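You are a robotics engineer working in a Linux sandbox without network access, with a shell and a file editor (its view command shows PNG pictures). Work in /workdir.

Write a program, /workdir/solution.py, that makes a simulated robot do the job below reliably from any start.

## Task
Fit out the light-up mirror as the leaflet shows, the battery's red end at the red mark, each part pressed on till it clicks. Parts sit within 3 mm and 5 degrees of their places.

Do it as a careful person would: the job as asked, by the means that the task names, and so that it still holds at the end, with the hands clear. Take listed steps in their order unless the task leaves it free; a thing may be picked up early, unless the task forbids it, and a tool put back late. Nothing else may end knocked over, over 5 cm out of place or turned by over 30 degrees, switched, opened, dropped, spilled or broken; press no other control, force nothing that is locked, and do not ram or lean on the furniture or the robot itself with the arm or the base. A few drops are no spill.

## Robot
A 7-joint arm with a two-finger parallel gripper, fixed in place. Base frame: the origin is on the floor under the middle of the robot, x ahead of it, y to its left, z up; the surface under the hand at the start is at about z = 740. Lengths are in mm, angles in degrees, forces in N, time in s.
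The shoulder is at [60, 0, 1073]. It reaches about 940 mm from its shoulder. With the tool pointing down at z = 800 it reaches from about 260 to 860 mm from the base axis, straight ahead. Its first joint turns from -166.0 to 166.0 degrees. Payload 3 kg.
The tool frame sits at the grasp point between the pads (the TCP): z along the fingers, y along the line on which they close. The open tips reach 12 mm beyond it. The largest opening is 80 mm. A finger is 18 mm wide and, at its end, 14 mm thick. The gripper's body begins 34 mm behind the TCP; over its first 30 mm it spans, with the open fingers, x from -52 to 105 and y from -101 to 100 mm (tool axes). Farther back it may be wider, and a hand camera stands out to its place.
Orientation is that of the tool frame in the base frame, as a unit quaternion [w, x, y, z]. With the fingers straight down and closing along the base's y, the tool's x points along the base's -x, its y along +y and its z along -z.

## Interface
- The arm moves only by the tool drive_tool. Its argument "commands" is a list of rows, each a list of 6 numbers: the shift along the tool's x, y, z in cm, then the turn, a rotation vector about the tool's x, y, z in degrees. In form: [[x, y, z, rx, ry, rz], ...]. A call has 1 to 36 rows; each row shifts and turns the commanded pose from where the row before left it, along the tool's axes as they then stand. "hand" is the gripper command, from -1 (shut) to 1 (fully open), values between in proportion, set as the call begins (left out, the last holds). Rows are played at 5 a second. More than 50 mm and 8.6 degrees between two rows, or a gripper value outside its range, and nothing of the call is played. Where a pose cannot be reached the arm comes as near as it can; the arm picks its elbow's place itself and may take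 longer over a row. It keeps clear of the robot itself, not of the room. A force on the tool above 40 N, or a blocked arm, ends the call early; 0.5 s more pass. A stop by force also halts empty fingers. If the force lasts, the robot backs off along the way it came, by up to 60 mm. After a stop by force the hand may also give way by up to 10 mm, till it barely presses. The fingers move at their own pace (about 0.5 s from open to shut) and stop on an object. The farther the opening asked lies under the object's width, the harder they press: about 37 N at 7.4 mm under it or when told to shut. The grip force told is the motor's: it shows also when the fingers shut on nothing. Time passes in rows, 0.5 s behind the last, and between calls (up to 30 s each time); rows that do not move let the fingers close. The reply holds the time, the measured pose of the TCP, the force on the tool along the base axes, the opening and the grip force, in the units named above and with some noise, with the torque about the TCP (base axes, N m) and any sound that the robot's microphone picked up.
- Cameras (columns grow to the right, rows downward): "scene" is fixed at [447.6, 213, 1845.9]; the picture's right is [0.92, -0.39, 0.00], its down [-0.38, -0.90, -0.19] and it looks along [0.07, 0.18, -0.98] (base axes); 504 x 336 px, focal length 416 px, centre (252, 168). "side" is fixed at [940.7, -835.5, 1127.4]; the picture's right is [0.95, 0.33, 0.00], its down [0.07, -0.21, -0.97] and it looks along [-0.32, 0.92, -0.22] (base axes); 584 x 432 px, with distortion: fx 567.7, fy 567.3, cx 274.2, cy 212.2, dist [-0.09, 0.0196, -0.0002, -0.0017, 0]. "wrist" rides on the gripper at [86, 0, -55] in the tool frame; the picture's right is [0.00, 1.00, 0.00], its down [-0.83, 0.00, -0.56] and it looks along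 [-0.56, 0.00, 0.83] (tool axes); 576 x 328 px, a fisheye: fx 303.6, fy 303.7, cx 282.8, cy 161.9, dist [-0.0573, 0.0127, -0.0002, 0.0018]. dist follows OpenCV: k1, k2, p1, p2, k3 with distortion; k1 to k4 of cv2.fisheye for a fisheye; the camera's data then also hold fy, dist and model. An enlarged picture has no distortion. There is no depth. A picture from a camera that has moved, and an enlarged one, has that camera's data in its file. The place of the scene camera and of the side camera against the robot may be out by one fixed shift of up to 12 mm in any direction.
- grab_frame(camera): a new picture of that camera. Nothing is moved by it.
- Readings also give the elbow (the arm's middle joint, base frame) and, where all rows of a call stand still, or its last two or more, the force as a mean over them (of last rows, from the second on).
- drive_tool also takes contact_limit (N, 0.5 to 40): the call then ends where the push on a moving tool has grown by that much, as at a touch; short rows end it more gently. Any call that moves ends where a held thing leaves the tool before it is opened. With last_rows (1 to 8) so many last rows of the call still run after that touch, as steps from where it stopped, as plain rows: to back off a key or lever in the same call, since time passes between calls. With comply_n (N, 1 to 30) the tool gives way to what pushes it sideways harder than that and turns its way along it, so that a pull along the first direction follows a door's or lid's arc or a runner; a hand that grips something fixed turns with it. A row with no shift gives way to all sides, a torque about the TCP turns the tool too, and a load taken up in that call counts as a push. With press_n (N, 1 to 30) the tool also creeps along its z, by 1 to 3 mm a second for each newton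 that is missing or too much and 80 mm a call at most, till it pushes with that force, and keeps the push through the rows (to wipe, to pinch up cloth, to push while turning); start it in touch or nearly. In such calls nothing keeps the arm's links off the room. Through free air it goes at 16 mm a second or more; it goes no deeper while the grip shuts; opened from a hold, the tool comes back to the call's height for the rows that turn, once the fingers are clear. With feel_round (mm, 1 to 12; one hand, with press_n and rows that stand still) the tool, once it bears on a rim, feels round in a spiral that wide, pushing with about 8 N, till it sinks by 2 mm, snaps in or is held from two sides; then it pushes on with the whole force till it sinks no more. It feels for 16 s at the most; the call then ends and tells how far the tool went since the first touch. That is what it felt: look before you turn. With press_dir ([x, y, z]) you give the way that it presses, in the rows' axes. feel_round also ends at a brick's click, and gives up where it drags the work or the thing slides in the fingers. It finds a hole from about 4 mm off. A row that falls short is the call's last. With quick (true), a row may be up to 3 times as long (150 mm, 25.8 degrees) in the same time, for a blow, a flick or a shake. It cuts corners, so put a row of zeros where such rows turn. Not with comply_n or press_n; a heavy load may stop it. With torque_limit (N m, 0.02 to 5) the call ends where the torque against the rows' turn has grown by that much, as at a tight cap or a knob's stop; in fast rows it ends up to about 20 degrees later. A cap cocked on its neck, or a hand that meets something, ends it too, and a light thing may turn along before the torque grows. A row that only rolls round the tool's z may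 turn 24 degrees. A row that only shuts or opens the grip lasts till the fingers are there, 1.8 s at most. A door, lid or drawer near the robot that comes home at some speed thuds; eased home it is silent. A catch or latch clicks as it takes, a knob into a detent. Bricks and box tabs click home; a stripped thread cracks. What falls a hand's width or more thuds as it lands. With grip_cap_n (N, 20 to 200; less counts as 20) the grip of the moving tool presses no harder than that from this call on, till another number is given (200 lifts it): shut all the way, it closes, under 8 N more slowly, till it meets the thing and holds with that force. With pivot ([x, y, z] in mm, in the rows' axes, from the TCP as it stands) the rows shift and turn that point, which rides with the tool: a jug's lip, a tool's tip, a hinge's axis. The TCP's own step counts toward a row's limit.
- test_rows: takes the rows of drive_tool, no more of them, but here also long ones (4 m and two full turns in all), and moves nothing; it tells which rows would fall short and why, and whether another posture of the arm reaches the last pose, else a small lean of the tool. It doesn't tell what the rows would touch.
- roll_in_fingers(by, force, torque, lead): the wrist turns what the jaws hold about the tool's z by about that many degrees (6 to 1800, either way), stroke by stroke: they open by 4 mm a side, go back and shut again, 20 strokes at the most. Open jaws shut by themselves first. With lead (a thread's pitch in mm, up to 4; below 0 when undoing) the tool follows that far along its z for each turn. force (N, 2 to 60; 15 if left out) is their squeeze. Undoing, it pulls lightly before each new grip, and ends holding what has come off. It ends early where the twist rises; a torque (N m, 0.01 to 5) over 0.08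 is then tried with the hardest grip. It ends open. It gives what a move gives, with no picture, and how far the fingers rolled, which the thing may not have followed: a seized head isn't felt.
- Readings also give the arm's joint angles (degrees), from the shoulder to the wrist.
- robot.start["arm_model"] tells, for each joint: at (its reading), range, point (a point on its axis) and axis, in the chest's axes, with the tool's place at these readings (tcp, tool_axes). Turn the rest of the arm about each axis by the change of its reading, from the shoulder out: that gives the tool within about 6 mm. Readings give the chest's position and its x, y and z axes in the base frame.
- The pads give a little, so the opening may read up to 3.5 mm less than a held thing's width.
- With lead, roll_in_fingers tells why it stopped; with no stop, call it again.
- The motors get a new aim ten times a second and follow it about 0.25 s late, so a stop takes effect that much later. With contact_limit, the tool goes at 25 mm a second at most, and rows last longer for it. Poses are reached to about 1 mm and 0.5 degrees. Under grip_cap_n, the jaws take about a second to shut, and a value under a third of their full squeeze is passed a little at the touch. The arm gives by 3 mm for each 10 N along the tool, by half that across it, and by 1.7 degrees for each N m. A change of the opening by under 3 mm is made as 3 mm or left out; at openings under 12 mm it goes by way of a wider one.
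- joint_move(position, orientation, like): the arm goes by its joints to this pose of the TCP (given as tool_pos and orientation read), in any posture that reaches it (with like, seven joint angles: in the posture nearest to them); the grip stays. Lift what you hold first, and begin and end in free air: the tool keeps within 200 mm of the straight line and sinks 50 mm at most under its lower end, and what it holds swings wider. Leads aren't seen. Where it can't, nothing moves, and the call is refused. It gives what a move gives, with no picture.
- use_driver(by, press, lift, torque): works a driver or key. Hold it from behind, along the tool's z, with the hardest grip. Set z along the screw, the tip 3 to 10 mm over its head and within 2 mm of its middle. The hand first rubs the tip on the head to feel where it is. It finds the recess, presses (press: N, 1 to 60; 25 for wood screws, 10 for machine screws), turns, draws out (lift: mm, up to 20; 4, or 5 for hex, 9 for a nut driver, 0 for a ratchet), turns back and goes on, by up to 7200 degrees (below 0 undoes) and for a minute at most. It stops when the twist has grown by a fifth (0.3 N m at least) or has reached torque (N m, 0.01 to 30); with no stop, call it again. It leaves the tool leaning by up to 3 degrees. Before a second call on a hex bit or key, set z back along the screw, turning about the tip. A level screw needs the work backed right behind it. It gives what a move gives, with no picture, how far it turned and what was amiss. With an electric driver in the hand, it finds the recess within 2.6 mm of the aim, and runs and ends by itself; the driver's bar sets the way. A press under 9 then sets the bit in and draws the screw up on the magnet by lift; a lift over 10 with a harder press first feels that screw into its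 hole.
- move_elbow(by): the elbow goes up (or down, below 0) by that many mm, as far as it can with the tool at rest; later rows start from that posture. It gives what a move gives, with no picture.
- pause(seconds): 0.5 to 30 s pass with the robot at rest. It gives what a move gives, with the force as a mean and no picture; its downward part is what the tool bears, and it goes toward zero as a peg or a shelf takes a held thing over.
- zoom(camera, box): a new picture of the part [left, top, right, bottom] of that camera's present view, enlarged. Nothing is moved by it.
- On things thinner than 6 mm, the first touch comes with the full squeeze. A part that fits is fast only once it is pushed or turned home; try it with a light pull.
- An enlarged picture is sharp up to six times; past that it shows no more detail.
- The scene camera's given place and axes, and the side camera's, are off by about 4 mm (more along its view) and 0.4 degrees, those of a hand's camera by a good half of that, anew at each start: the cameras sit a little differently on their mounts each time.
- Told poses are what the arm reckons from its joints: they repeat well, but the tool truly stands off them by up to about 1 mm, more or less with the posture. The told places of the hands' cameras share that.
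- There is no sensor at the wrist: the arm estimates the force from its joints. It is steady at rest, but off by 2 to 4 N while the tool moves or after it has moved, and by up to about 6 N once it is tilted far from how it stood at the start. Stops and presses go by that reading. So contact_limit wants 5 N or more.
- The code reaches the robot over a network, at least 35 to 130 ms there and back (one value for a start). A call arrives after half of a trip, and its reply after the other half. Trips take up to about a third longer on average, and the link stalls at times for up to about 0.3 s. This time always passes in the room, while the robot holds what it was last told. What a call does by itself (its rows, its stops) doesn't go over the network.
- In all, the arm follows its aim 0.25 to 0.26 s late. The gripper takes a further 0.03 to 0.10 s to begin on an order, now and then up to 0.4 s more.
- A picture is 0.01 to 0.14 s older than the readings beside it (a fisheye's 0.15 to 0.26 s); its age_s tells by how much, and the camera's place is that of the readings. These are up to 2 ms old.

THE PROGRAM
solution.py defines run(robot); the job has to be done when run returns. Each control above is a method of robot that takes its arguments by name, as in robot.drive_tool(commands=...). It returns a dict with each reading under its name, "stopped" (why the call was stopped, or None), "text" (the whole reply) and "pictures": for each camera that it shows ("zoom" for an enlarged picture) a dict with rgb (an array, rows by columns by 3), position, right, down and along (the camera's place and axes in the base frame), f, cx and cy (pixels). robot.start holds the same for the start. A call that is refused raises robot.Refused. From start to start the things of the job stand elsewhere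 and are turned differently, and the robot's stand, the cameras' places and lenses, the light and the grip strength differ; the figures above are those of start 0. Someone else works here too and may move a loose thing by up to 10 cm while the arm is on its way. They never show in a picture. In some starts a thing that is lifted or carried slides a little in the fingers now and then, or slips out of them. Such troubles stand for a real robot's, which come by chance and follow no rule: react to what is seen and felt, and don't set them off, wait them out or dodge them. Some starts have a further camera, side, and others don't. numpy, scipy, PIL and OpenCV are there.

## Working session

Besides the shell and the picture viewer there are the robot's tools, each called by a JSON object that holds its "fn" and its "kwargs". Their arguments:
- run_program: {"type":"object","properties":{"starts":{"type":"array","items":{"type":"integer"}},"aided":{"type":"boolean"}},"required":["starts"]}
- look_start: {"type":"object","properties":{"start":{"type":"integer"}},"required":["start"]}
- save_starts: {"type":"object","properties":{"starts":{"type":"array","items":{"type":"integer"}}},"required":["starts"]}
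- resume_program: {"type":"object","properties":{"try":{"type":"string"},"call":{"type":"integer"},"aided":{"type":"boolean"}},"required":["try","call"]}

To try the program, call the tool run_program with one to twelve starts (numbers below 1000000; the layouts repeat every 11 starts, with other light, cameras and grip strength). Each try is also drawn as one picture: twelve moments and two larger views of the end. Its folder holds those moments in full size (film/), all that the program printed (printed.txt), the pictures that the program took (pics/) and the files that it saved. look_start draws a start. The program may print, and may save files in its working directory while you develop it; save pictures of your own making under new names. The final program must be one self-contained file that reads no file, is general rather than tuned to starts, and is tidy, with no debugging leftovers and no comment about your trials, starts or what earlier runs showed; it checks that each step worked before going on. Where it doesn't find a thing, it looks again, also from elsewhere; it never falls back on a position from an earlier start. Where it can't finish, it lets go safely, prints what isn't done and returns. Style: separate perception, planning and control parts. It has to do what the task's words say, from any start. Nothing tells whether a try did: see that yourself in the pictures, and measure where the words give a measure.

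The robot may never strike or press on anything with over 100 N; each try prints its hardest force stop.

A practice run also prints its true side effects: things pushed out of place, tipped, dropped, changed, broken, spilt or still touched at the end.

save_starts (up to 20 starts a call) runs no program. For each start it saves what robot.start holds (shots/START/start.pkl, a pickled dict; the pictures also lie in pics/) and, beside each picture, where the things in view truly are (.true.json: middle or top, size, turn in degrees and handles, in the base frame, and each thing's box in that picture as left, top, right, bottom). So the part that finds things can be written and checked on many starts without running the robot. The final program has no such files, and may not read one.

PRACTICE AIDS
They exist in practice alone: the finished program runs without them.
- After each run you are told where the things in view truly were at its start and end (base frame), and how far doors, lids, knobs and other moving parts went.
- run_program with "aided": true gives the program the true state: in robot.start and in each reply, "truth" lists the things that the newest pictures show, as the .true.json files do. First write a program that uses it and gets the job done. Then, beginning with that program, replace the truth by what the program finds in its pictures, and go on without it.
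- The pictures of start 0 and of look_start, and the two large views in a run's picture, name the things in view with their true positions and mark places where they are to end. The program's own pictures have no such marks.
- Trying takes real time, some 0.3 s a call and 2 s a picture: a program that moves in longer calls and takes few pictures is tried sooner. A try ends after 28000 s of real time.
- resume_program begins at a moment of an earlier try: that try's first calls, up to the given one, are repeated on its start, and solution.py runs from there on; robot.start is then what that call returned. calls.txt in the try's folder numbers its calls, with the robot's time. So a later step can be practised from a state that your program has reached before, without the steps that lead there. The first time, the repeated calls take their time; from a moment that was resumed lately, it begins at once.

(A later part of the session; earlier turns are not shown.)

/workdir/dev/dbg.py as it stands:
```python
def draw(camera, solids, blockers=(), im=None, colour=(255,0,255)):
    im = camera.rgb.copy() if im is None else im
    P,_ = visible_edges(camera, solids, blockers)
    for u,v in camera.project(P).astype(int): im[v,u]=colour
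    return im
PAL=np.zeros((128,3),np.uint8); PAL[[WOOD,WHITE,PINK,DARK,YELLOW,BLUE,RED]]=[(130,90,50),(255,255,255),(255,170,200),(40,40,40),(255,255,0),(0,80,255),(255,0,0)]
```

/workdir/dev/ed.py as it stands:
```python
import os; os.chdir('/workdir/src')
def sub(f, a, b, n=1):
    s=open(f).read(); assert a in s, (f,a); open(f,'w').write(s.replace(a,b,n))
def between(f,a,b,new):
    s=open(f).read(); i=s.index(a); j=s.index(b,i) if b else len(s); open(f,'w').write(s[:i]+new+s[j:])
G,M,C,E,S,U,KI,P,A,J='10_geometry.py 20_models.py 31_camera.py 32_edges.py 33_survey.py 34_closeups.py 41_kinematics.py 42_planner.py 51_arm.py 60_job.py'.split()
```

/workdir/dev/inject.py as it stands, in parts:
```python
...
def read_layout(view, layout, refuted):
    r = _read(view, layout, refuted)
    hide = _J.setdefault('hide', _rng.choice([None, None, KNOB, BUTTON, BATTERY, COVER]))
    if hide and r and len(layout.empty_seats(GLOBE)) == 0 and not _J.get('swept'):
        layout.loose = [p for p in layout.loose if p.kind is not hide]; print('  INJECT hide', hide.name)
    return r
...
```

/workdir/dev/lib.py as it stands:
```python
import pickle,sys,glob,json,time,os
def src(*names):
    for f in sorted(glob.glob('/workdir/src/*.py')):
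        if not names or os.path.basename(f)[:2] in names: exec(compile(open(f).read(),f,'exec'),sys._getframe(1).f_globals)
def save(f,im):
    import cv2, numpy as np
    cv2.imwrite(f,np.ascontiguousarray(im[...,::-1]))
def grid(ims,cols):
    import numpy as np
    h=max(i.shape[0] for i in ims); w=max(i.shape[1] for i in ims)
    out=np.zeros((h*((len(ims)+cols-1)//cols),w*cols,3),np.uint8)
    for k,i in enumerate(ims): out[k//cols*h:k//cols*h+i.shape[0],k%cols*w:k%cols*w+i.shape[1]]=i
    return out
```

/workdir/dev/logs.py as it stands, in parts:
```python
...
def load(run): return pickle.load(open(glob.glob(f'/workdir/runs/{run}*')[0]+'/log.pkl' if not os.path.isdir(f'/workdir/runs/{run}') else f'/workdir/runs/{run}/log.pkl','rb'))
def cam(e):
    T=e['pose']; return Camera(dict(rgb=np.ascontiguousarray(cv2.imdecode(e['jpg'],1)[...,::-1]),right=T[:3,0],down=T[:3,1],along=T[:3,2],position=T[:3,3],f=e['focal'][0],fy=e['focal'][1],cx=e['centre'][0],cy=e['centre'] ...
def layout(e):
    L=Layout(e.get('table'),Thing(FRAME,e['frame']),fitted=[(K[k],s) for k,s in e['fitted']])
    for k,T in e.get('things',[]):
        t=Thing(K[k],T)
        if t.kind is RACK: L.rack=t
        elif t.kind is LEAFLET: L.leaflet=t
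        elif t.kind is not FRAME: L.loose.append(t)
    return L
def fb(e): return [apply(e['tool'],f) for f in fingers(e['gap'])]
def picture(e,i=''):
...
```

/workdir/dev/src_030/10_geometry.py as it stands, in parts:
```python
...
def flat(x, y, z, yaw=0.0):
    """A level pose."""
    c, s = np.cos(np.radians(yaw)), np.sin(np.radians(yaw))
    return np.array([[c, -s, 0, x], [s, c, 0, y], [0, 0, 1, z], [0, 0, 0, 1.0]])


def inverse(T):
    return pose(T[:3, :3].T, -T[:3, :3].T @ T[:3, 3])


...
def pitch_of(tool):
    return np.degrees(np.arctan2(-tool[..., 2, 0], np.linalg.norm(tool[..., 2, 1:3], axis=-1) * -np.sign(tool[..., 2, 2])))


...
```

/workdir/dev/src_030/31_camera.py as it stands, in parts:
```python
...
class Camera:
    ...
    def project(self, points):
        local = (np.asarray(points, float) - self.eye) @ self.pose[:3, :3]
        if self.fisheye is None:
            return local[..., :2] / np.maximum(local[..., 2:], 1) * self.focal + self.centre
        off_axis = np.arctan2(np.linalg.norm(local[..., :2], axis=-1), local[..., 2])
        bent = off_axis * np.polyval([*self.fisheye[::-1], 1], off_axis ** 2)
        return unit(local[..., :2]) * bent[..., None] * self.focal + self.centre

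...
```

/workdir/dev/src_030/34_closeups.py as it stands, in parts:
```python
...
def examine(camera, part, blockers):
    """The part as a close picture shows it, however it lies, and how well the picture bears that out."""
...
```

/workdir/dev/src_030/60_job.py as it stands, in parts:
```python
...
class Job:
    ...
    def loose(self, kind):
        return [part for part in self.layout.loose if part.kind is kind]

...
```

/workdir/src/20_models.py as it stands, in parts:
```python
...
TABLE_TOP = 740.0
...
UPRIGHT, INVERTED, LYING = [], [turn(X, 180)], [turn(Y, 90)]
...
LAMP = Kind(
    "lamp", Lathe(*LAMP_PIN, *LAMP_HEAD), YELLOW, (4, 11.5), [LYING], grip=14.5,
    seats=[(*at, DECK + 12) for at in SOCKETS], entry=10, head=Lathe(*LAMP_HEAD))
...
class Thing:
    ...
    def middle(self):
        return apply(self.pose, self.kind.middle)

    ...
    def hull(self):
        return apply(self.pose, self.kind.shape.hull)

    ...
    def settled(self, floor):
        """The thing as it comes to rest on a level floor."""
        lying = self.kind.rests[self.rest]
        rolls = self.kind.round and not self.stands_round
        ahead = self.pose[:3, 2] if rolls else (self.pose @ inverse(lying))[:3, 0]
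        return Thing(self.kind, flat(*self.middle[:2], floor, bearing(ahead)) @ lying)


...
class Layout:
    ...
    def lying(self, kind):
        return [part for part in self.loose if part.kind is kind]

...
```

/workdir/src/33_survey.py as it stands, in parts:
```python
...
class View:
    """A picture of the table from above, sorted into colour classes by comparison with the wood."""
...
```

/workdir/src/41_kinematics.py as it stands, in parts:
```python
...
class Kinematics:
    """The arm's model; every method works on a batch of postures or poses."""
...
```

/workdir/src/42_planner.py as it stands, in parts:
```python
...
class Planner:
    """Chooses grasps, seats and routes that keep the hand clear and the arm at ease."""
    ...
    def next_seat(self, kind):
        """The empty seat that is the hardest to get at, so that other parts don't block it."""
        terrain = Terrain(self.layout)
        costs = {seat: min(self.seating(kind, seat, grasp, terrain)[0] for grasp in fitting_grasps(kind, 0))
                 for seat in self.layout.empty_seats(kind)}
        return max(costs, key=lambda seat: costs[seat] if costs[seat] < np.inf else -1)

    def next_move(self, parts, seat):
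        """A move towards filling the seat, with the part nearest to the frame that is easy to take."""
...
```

```bash
cd /workdir/dev; grep -v '^ *$' ../runs/034_start314/printed.txt | tail -n +95 | cut -c1-150 | head -70; echo; grep -B8 -A3 'passed its limit' ../runs/034_start315/printed.txt | cut -c1-220; grep -h -A1 UNTWIST ../runs/034*/printed.txt | grep -c UNTWIST;  grep -h -A1 UNTWIST ../runs/034*/printed.txt | grep -v 'UNTWIST\|^--' | grep -vc None
```

```text
     {'contact_limit': 20} [0.5, -0.0, 2.6] F [0.5, 0.6, 1.1] gap 14.6  
     {'contact_limit': 12} [0.5, -0.1, 1.1] F [-0.5, -0.4, 6.5] gap 14.6  
     {'contact_limit': 27.5} [0.4, 0.2, -2.3] F [-0.1, 0.8, 5.1] gap 14.3 snap stop
  #39 examine lamp 0 [867.2, 13.0] moved [-1.2, -0.8, 0.0] 1 q0.91
t631 pick lamp [867.0, 13.0] pitch 15 gap 32 cost 3.8 -> [750.0, -148.0]
   gap 14.6 37.7
  #40 examine lamp 0 [749.2, -145.4] moved [-1.5, 3.8, 0.0] 14 q0.98
t660 pick lamp [749.0, -145.0] pitch -50 gap 29 cost 1.4 -> (-116, 27, 38.0)
   gap 14.8 38.3
  INJECT drop lamp [581.0, 225.0, 839.0]
lamp: the part slipped out
  #41 survey True [0, 8, 1, 1, 1, 1] odd [] [526.3, 303.5, 753.0]
  #42 frame [-0.5, -0.3, -0.1] [0.0, 0.0, 0.1] q0.94
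  #43 sits [0.8, -1.7, 4.3] q0.31
  #44 survey True [0, 8, 1, 1, 1, 1] odd [] [526.3, 303.5, 753.0]
  #45 survey True [0, 8, 1, 1, 1, 1] odd [] [526.3, 303.5, 753.0]
  SWEEP 719.0
  #46 examine lamp 0 [556.4, 237.6] moved [-8.8, 0.1, 0.0] 22 q0.31
lamp: the part is not where it was seen
  ELBOW 106 rose 101 tool [-0.3, 0.6, 0.9] [-44.0, 55.0, 71.0, 126.0, -68.0, 57.0, -153.0] [-11.0, 24.0, 35.0, 131.0, -26.0, 32.0, -178.0] 
  #47 examine lamp 0 [544.6, 239.5] moved [11.9, 0.9, 0.0] 173 q0.44
lamp: the part is not where it was seen
  #48 examine lamp 0 [463.0, 354.3] moved [-7.2, -0.4, 0.0] 164 q0.38
lamp: the part is not where it was seen
  #49 frame [0.5, 0.6, 0.1] [0.0, 0.0, 0.1] q0.93
  #50 sits [1.0, -1.8, 4.3] q0.25
lamp: none that can be taken is to be seen
  #51 survey True [0, 8, 1, 1, 1, 1] odd [] [526.3, 303.5, 753.0]
  #52 survey True [0, 8, 1, 1, 1, 1] odd [] [526.3, 303.5, 753.0]
  #53 survey True [0, 8, 1, 1, 1, 1] odd [] [526.3, 303.5, 753.0]
  SWEEP 871.6
  #54 examine lamp 0 [567.9, 233.7] moved [4.4, 1.0, 0.0] 10 q0.37
lamp: the part is not where it was seen
  #55 examine lamp 0 [543.7, 239.6] moved [1.2, 0.4, 0.0] 179 q0.46
lamp: the part is not where it was seen
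  #56 examine lamp 0 [442.4, 340.9] moved [-17.8, -10.0, 0.0] 3 q0.19
lamp: the part is not where it was seen
  #57 frame [-0.8, -0.0, -0.1] [0.0, 0.0, 0.1] q0.92
  #58 sits [-4.3, 4.4, 4.0] q0.14
lamp: none that can be taken is to be seen
  #59 survey True [0, 8, 1, 1, 1, 1] odd [] [526.3, 303.5, 753.0]
  #60 survey True [0, 8, 1, 1, 1, 1] odd [] [526.3, 303.5, 753.0]
  #61 survey True [0, 8, 1, 1, 1, 1] odd [] [526.3, 303.5, 753.0]
  SWEEP 1019.6
  INJECT noroute
  UNTWIST 1092.5 [69.1, 63.5, 1.7, 26.3, -29.8, 100.0, -72.7] [420.9, 671.7, 1032.4] -> [69.0, -15.0, 2.0, 115.0, 0.0, 85.0, -73.0]
      1095.8 [65.7, -15.0, 4.7, 114.7, 0.5, 85.1, -73.5] [211.2, 435.2, 1202.2] None
  UNTWIST 1095.8 [65.7, -15.0, 4.7, 114.7, 0.5, 85.1, -73.5] [211.2, 435.2, 1202.2] -> [71.0, -15.0, 0.0, 115.0, 0.0, 80.0, -45.0]
      1097.2 [68.3, -15.1, 2.1, 115.1, 0.7, 79.8, -45.6] [217.2, 451.9, 1206.9] None
  #62 frame [0.6, 0.6, -0.0] [0.0, 0.0, 0.1] q0.93
  #63 sits [0.5, -1.7, 3.5] q0.24
lamp: none that can be taken is to be seen
  #64 survey True [0, 8, 1, 1, 1, 1] odd [] [526.3, 303.5, 753.0]
  #65 survey True [0, 8, 1, 1, 1, 1] odd [] [526.3, 303.5, 753.0]
  ELBOW 44 rose 40 tool [-0.2, -0.3, 0.1] [-43.0, -38.0, -55.0, 148.0, -34.0, 61.0, 72.0] [-76.0, -24.0, -24.0, 149.0, -12.0, 53.0, 54.0] 
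  #66 survey True [0, 8, 1, 1, 1, 1] odd [] [526.3, 303.5, 753.0]
  SWEEP 1148.9
  #67 examine lamp 0 [458.4, 313.9] moved [0.9, 4.2, 0.0] 156 q0.42
lamp: the part is not where it was seen
  ELBOW 42 rose 36 tool [0.1, 0.4, -0.3] [-28.0, 38.0, 55.0, 124.0, -47.0, 43.0, -94.0] [1.0, 24.0, 26.0, 127.0, -19.0, 33.0, -112.0] 
  #68 examine lamp 0 [549.4, 239.3] moved [3.9, -12.1, 0.0] 10 q0.39
lamp: the part is not where it was seen
  #69 frame [0.7, 0.8, 0.1] [0.0, 0.0, 0.1] q0.93
  #70 sits [0.6, -1.9, 4.1] q0.24
lamp: none that can be taken is to be seen
  #71 survey True [0, 8, 1, 1, 1, 1] odd [] [526.3, 303.5, 753.0]
  #72 survey True [0, 8, 1, 1, 1, 1] odd [] [526.3, 303.5, 753.0]
  #73 survey True [0, 8, 1, 1, 1, 1] odd [] [526.3, 303.5, 753.0]
  SWEEP 1293.5
  #74 frame [0.6, 0.9, -0.0] [0.0, 0.0, 0.1] q0.93

  INJECT drop lamp [636.0, -69.0, 836.0]
lamp: the part slipped out
  #40 survey True [1, 8, 1, 1, 1, 1] odd [] [679.7, 29.9, 753.0]
  #41 frame [-0.2, -0.3, -0.0] [0.0, 0.0, 0.1] q0.94
  #42 sits [0.8, -2.3, 4.5] q0.29
  ELBOW 48 rose 43 tool [0.1, 0.6, 0.6] [-61.0, 51.0, 49.0, 103.0, -25.0, 46.0, 56.0] [-37.0, 39.0, 21.0, 103.0, 8.0, 44.0, 35.0] 
  #43 examine lamp 0 [685.4, -136.3] moved [-1.2, 0.7, 0.0] 5 q0.91
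t646 pick lamp [685.0, -136.0] pitch -15 gap 40 cost 15.6 -> [553.0, -404.0]
     {'hand': -1.0} [689.1, -142.7, 766.8] F [-2.2, -1.5, 5.0] gap 0.0  stopped in row 1: the force on the tool passed its limit at 41 N (the readings are from after the stop); the commanded pose is now the measured one
lamp: the fingers did not close on the part
  #44 survey True [1, 8, 1, 1, 1, 1] odd [] [679.7, 29.9, 753.0]
  #45 examine lamp 0 [706.3, -120.9] moved [-0.6, -0.3, 0.0] 0 q0.51
56
0
```

View /workdir/runs/034_start314/film.png

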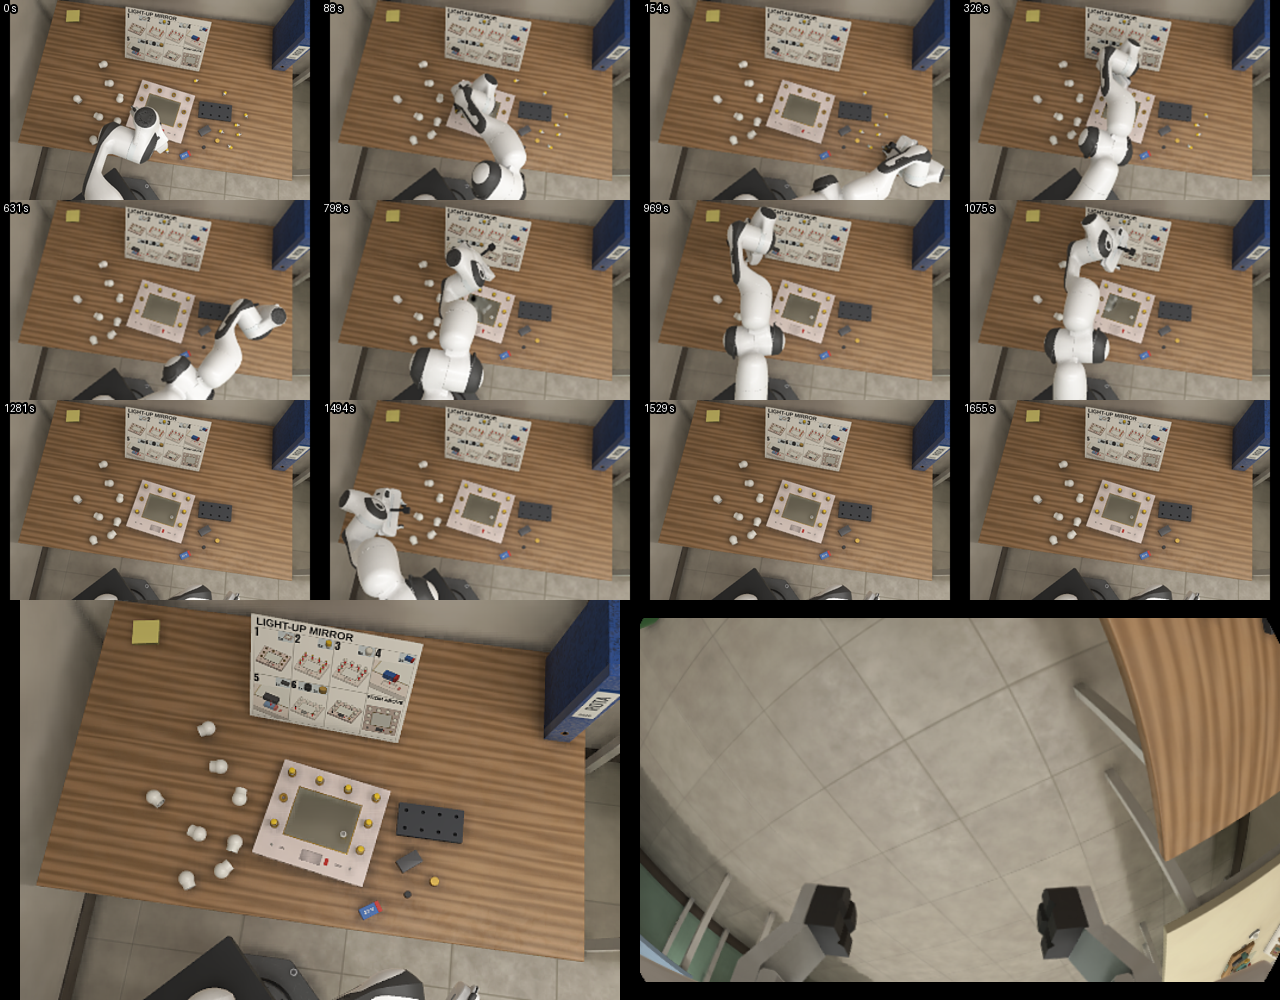

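```bash
cd /workdir/dev; grep -A22 'INJECT drop lamp .636' ../runs/034_start315/printed.txt | cut -c1-150 | tail -14; python - <<'E'
from logs import *
g=load('034_start315'); ims=[picture(g[i],i) for i in (43,45)]
e=g[40]; im=picture(e); u,v=cam(e).project(np.array([685,-136,745.])).astype(int); ims.append(cv2.resize(im[v-110:v+110,u-110:u+110],(440,440)))
g=load('034_start314'); ims+=[picture(g[i],i) for i in (46,47,55)]
save('/workdir/m1.png',grid(ims,3))
E
```

```text
lamp: the fingers did not close on the part
  #44 survey True [1, 8, 1, 1, 1, 1] odd [] [679.7, 29.9, 753.0]
  #45 examine lamp 0 [706.3, -120.9] moved [-0.6, -0.3, 0.0] 0 q0.51
t676 pick lamp [706.0, -121.0] pitch -0 gap 36 cost 7.1 -> [550.0, -403.0]
   gap 20.2 28.6
  #46 examine lamp 0 [550.3, -399.5] moved [-0.2, 0.3, 0.0] 1 q1.00
t705 pick lamp [550.0, -400.0] pitch -50 gap 29 cost 1.3 -> (39, 100, 38.0)
   gap 14.6 28.9
  ELBOW 97 rose 89 tool [0.8, 0.2, 0.0] [-57.0, 72.0, 66.0, 83.0, -36.0, 95.0, -130.0] [-29.0, 48.0, 21.0, 84.0, 2.0, 86.0, -153.0] 
  #47 frame [0.4, 0.3, -0.0] [0.0, 0.0, 0.1] q0.90
  #48 held [-0.1, 0.2, -0.2] [-0.0, -0.0, -0.0] q0.98
     {'contact_limit': 8} [0.2, 0.1, 14.0] F [0.5, -1.1, 1.5] gap 14.6  
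     {'contact_limit': 7} [0.6, -0.3, 1.1] F [-1.4, 1.2, 4.8] gap 14.6  
     {'contact_limit': 29.2} [1.5, -0.1, -3.6] F [-9.4, 0.2, 32.1] gap 14.7 snap 
```

View /workdir/m1.png

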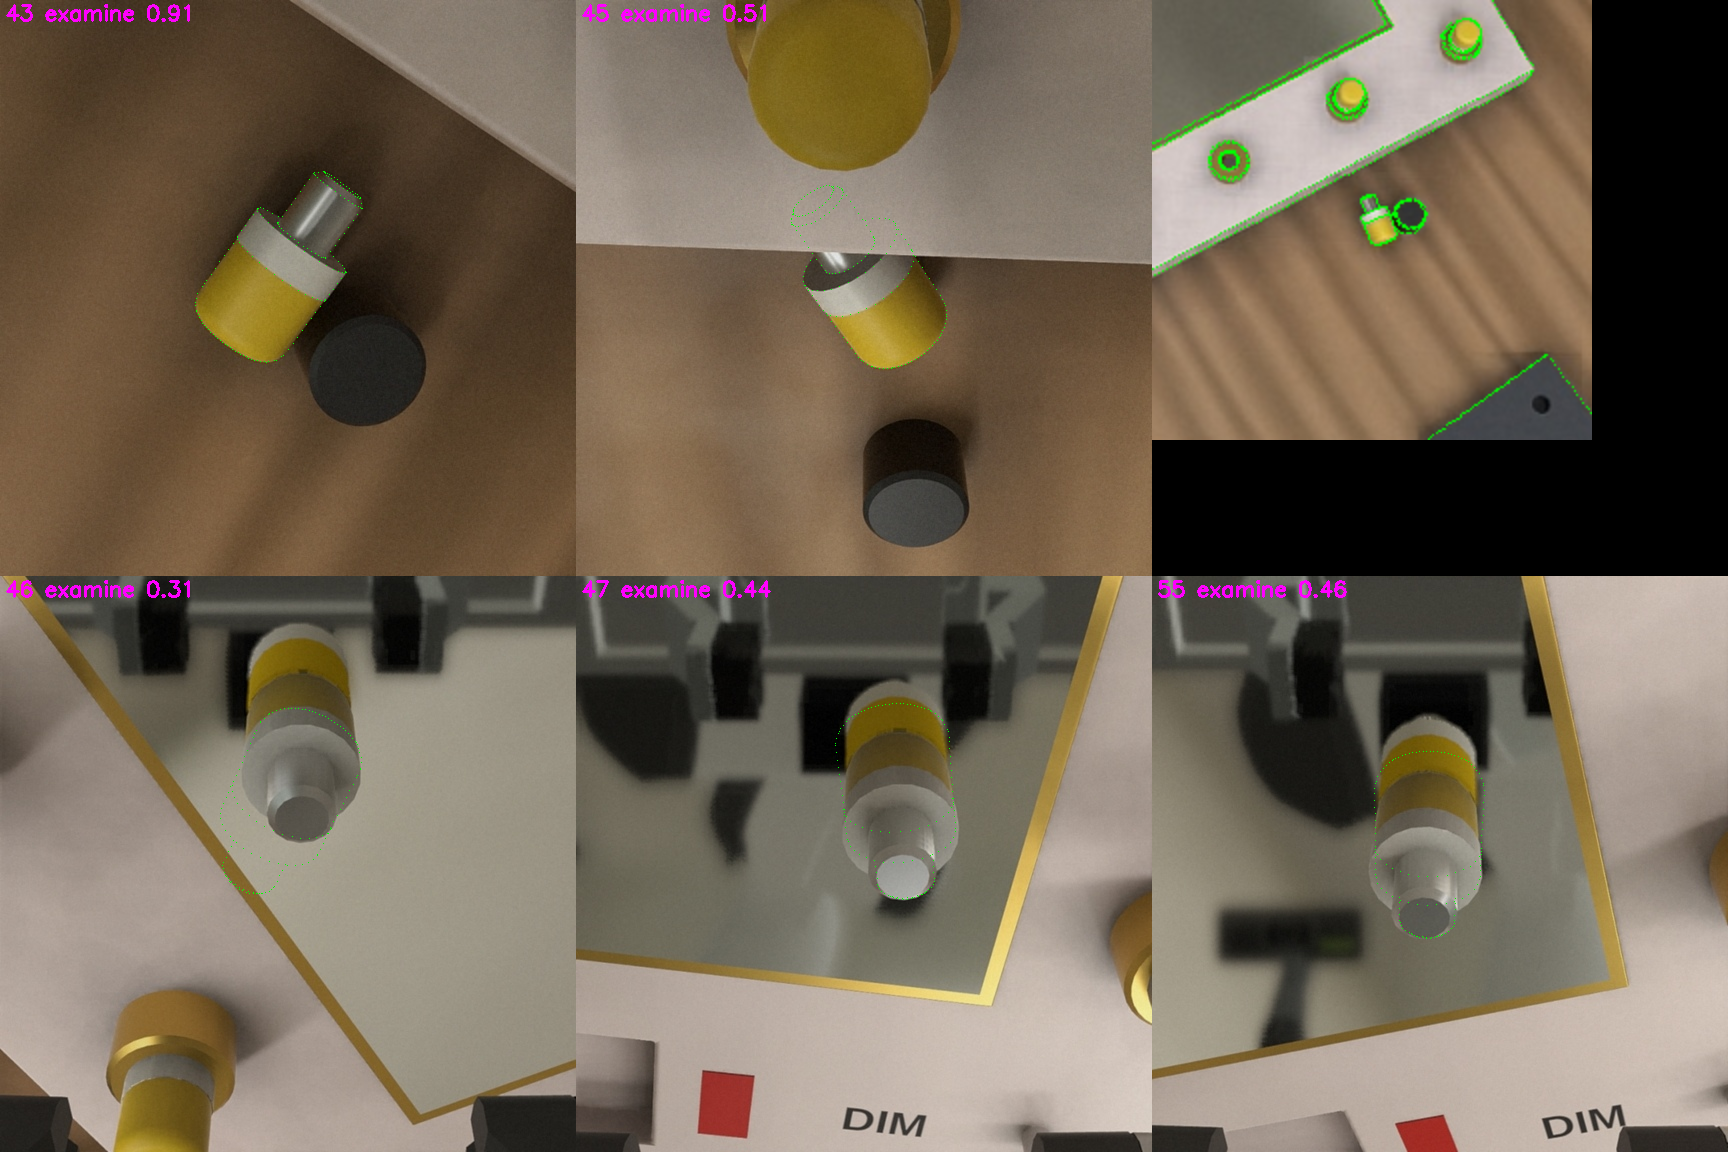

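```bash
cd /workdir/dev; python - <<'E'
from ed import *
sub(M,'YELLOW, (4, 11.5), [LYING], grip=14.5','YELLOW, (4, 11.5), [LYING, INVERTED], grip=14.5')
E
cat t35.py; cat > t47.py <<'E'
from logs import *
g=load('034_start314'); ims=[]
for i in (46,47,48,54,55,56,67,68):
    e=g[i]; c=cam(e); p,q=examine(c,Thing(LAMP,e['prior']),fb(e)); print(i,Thing(LAMP,e['prior']).middle.round(1),p.rest,p.middle.round(1),round(q,2))
for i in (41,44,45):
    e=g[i]; c=cam(e); L=layout(e); read_layout(View(c,L.table),L,[]); print(i,[(p.rest,p.middle.round()) for p in L.lying(LAMP)])
L.loose=[p for p in L.loose if p.kind is not LAMP]; p=Thing(LAMP,flat(551,239,767.2)@LAMP.rests[1]); L.loose.append(p)
Pl=Planner(Kinematics(pickle.load(open('/workdir/shots/6/start.pkl','rb'))),L); seat=Pl.next_seat(LAMP); parts=[p]
for _ in range(5):
    m=Pl.next_move(parts,seat)
    if m is None: print('NO WAY'); break
    print('   rest',m.part.rest,'pitch',round(pitch_of(m.pick)),'->',round(pitch_of(m.put)),'gap',m.gap,'cost %.1f'%m.cost,m.seat)
    if m.seat: break
    h=Thing(LAMP,m.put@inverse(m.grasp.hold)); p=h.settled(TABLE_TOP); print('      drop',round(h.hull[:,2].min()-TABLE_TOP,1)); L.loose.remove(m.part); L.loose.append(p); parts=[p]
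E
python t47.py
```

```text
from logs import *
# re-read the first calibrated survey of each logged run; compare with what was read then
for d in sorted(glob.glob(f'/workdir/runs/{sys.argv[1]}*')):
    g=load(d.split('/')[-1]); e=[e for e in g if e['tag']=='survey'][1]; L=layout(e); old=list(L.loose); c=cam(e); t=time.time()
    read_layout(View(c,L.table),L,[])
    far=[(p.kind.name,p.middle.round().tolist()) for p in L.loose if min(np.linalg.norm(p.middle-o.middle) for o in old if o.kind is p.kind)>6]
    print(d[-12:],[sum(p.kind is k for p in L.loose) for k in PARTS],[(p.kind.name,p.rest) for p in L.loose if p.rest],far,'%.1fs'%(time.time()-t),flush=True)
46 [565.2 237.5 775.2] 0 [556.4 237.6 775.2] 0.31
47 [532.7 238.6 775.2] 0 [544.6 239.5 775.2] 0.43
48 [470.2 354.7 775.2] 0 [470.2 348.8 775.2] 0.48
54 [563.5 232.6 775.2] 0 [559.9 235.1 775.2] 0.36
55 [542.5 239.2 775.2] 1 [546.3 240.9 781.3] 0.78
56 [460.2 350.9 775.2] 0 [442.4 340.9 775.2] 0.2
67 [457.4 309.8 775.2] 0 [458.4 313.9 775.2] 0.42
68 [545.6 251.4 775.2] 1 [546.6 240.  781.3] 0.78
41 []
44 []
45 []
   rest 1 pitch -50 -> 40 gap 29 cost 9.5 None
      drop 14.9
   rest 0 pitch -50 -> 40 gap 29 cost 1.5 (-116, 27, 38.0)
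```

```bash
cd /workdir/dev; (python t35.py 028 > o1.txt 2>&1 & python t35.py 034 > o2.txt 2>&1; wait); cat o1.txt o2.txt; for s in 310 311 312 313 315 316 317 318 319 320; do echo "== $s"; grep -E '^(lamp|globe|battery|cover|button|knob|Stopped|Traceback|Not)|POKE|INJECT (drop|hide)|SWE|NOROUTE' ../runs/034_start$s/printed.txt | cut -c1-60 | grep -v 'slipped out' | uniq -c | tr -s ' ' | tr '\n' ';'; echo; done
```

```text
028_start200 [8, 8, 1, 1, 1, 1] [] [] 8.6s
028_start201 [8, 8, 1, 1, 1, 1] [] [] 8.3s
028_start202 [8, 8, 1, 1, 1, 1] [] [] 7.9s
028_start203 [8, 8, 1, 1, 1, 1] [] [] 9.4s
028_start204 [8, 8, 1, 1, 1, 1] [] [] 7.9s
028_start205 [8, 8, 1, 1, 1, 1] [] [] 7.9s
028_start206 [8, 8, 1, 1, 1, 1] [] [] 7.6s
028_start207 [8, 8, 1, 1, 1, 1] [] [] 11.3s
028_start208 [8, 8, 1, 1, 1, 1] [] [] 9.2s
028_start209 [8, 8, 1, 1, 1, 1] [] [('lamp', [756.0, 382.0, 748.0])] 9.9s
028_start210 [8, 8, 1, 1, 1, 1] [] [] 7.3s
034_start310 [8, 8, 1, 1, 1, 1] [] [] 9.5s
034_start311 [8, 8, 1, 1, 1, 1] [] [] 9.1s
034_start312 [8, 8, 1, 1, 1, 1] [] [] 7.9s
034_start313 [8, 8, 1, 1, 1, 1] [] [] 9.2s
034_start314 [8, 8, 1, 1, 1, 1] [] [] 8.7s
034_start315 [8, 8, 1, 1, 1, 1] [] [] 9.5s
034_start316 [8, 8, 1, 1, 1, 1] [] [] 6.9s
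034_start317 [8, 8, 1, 1, 1, 1] [] [] 8.7s
034_start318 [8, 8, 1, 1, 1, 1] [('button', 1)] [] 7.7s
034_start319 [8, 8, 1, 1, 1, 1] [] [] 8.2s
034_start320 [8, 8, 1, 1, 1, 1] [] [] 8.4s
== 310
 1 lamp: the hand met something on its way down; 2 globe: the frame is not where it was; 1 INJECT drop button [538.0, 160.0, 813.0]; 3 INJECT hide knob; 1 SWEEP 1512.6; 1 INJECT drop knob [596.0, 364.0, 842.0]; 1 knob: the frame is not where it was;
== 311
 1 INJECT drop battery [708.0, 299.0, 850.0]; 1 battery: the frame is not where it was; 1 NOROUTE 79 [163.0, -73.0, -109.0, 91.0, -101.0, 83.0, -64.; 1 cover: the frame is not where it was; 1 INJECT drop knob [652.0, 30.0, 844.0];
== 312
 1 globe: a move ended early: stopped in row 4: the held thing ; 1 INJECT drop globe [109.0, 680.0, 845.0]; 1 battery: a move ended early: stopped in row 4: the held thin; 1 NOROUTE 81 [158.0, -18.0, -113.0, 149.0, -36.0, 29.0, -144;
== 313
 1 INJECT drop lamp [582.0, 253.0, 820.0]; 1 INJECT drop lamp [582.0, 68.0, 838.0]; 1 INJECT drop battery [607.0, 404.0, 850.0]; 1 INJECT hide knob; 1 battery: the frame is not where it was; 1 INJECT hide knob; 1 battery: the part has shifted in the fingers; 3 INJECT hide knob; 1 SWEEP 1794.4; 1 INJECT drop knob [316.0, 242.0, 845.0];
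== 315
 1 lamp: the frame is not where it was; 1 INJECT drop lamp [636.0, -69.0, 836.0]; 1 lamp: the fingers did not close on the part; 1 INJECT drop cover [692.0, 130.0, 843.0]; 1 POKE;
== 316
 1 INJECT drop lamp [661.0, 43.0, 822.0]; 1 lamp: the fingers did not close on the part; 2 lamp: the frame is not where it was; 1 INJECT drop globe [419.0, 425.0, 858.0]; 1 globe: the part is not where it was seen; 1 SWEEP 1477.4; 1 globe: no way to take it was found; 2 globe: the part is not where it was seen;
== 317
 1 lamp: the part is not where it was seen; 1 INJECT drop lamp [536.0, -268.0, 835.0]; 1 INJECT drop lamp [448.0, -558.0, 821.0]; 1 lamp: the frame is not where it was; 4 globe: the frame is not where it was; 2 INJECT hide cover; 1 SWEEP 1824.3; 1 INJECT drop button [444.0, -159.0, 840.0];
== 318
 1 INJECT drop lamp [481.0, 488.0, 821.0]; 1 INJECT drop knob [475.0, 253.0, 844.0]; 3 knob: no way to take it was found; 1 SWEEP 1614.6; 1 knob: the part is not where it was seen;
== 319
 1 globe: the frame is not where it was; 1 INJECT drop globe [361.0, 669.0, 845.0]; 1 INJECT drop button [439.0, 342.0, 842.0]; 1 INJECT drop knob [689.0, 174.0, 787.0];
== 320
 1 INJECT drop lamp [197.0, 516.0, 807.0]; 1 lamp: the frame is not where it was; 1 INJECT drop lamp [721.0, 62.0, 822.0]; 1 INJECT drop globe [366.0, 402.0, 856.0]; 1 INJECT drop globe [502.0, 468.0, 856.0]; 1 SWEEP 1535.8; 2 globe: the part is not where it was seen; 1 INJECT drop cover [511.0, 280.0, 844.0]; 3 cover: the part is not where it was seen; 1 SWEEP 1805.3; 1 INJECT drop button [799.0, -16.0, 843.0];
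```

```bash
cd /workdir && ls src dev && cat build.sh && wc -l src/*.py && awk 'length>120{print FILENAME": "FNR": "length}' src/*.py
```

```text
dev:
base.py
c1.py
dbg.py
e1.py
e10.py
e11.py
e2.py
e3.py
e4.py
e5.py
e6.py
e7.py
e8.py
e9.py
ed.py
ev.sh
fit.py
flip.py
flip2.py
found.pkl
hooks.py
inject.py
lib.py
logs.py
m1.py
m2.py
m3.py
m4.py
m5.py
m6.py
m7.py
m8.py
o1.txt
o2.txt
obs.pkl
parts.pkl
sol_022.py
sol_028.py
src_030
stats.py
t1.py
t10.py
t11.py
t12.py
t13.py
t14.py
t15.py
t16.py
t17.py
t18.py
t19.py
t2.py
t20.py
t21.py
t22.py
t23.py
t24.py
t3.py
t30.py
t31.py
t32.py
t33.py
t34.py
t35.py
t4.py
t40.py
t41.py
t42.py
t43.py
t44.py
t45.py
t46.py
t47.py
t5.py
t6.py
t7.py
t8.py
t9.py
tools.py

src:
10_geometry.py
20_models.py
31_camera.py
32_edges.py
33_survey.py
34_closeups.py
41_kinematics.py
42_planner.py
51_arm.py
60_job.py
#!/bin/bash
cd /workdir && python - "$@" <<'PY'
import glob,sys
s='\n\n\n'.join(open(f).read().strip('\n') for f in sorted(glob.glob('src/*.py')))+'\n'
for f in sys.argv[1:]: s+=open('dev/'+f).read()
open('solution.py','w').write(s); compile(s,'solution.py','exec'); print(len(s.splitlines()),'lines')
PY
  111 src/10_geometry.py
  296 src/20_models.py
   82 src/31_camera.py
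  173 src/32_edges.py
  242 src/33_survey.py
  137 src/34_closeups.py
  101 src/41_kinematics.py
  320 src/42_planner.py
  156 src/51_arm.py
  369 src/60_job.py
 1987 total
src/10_geometry.py: 96: 123
src/20_models.py: 184: 121
src/32_edges.py: 150: 121
src/42_planner.py: 88: 126
src/42_planner.py: 215: 127
```

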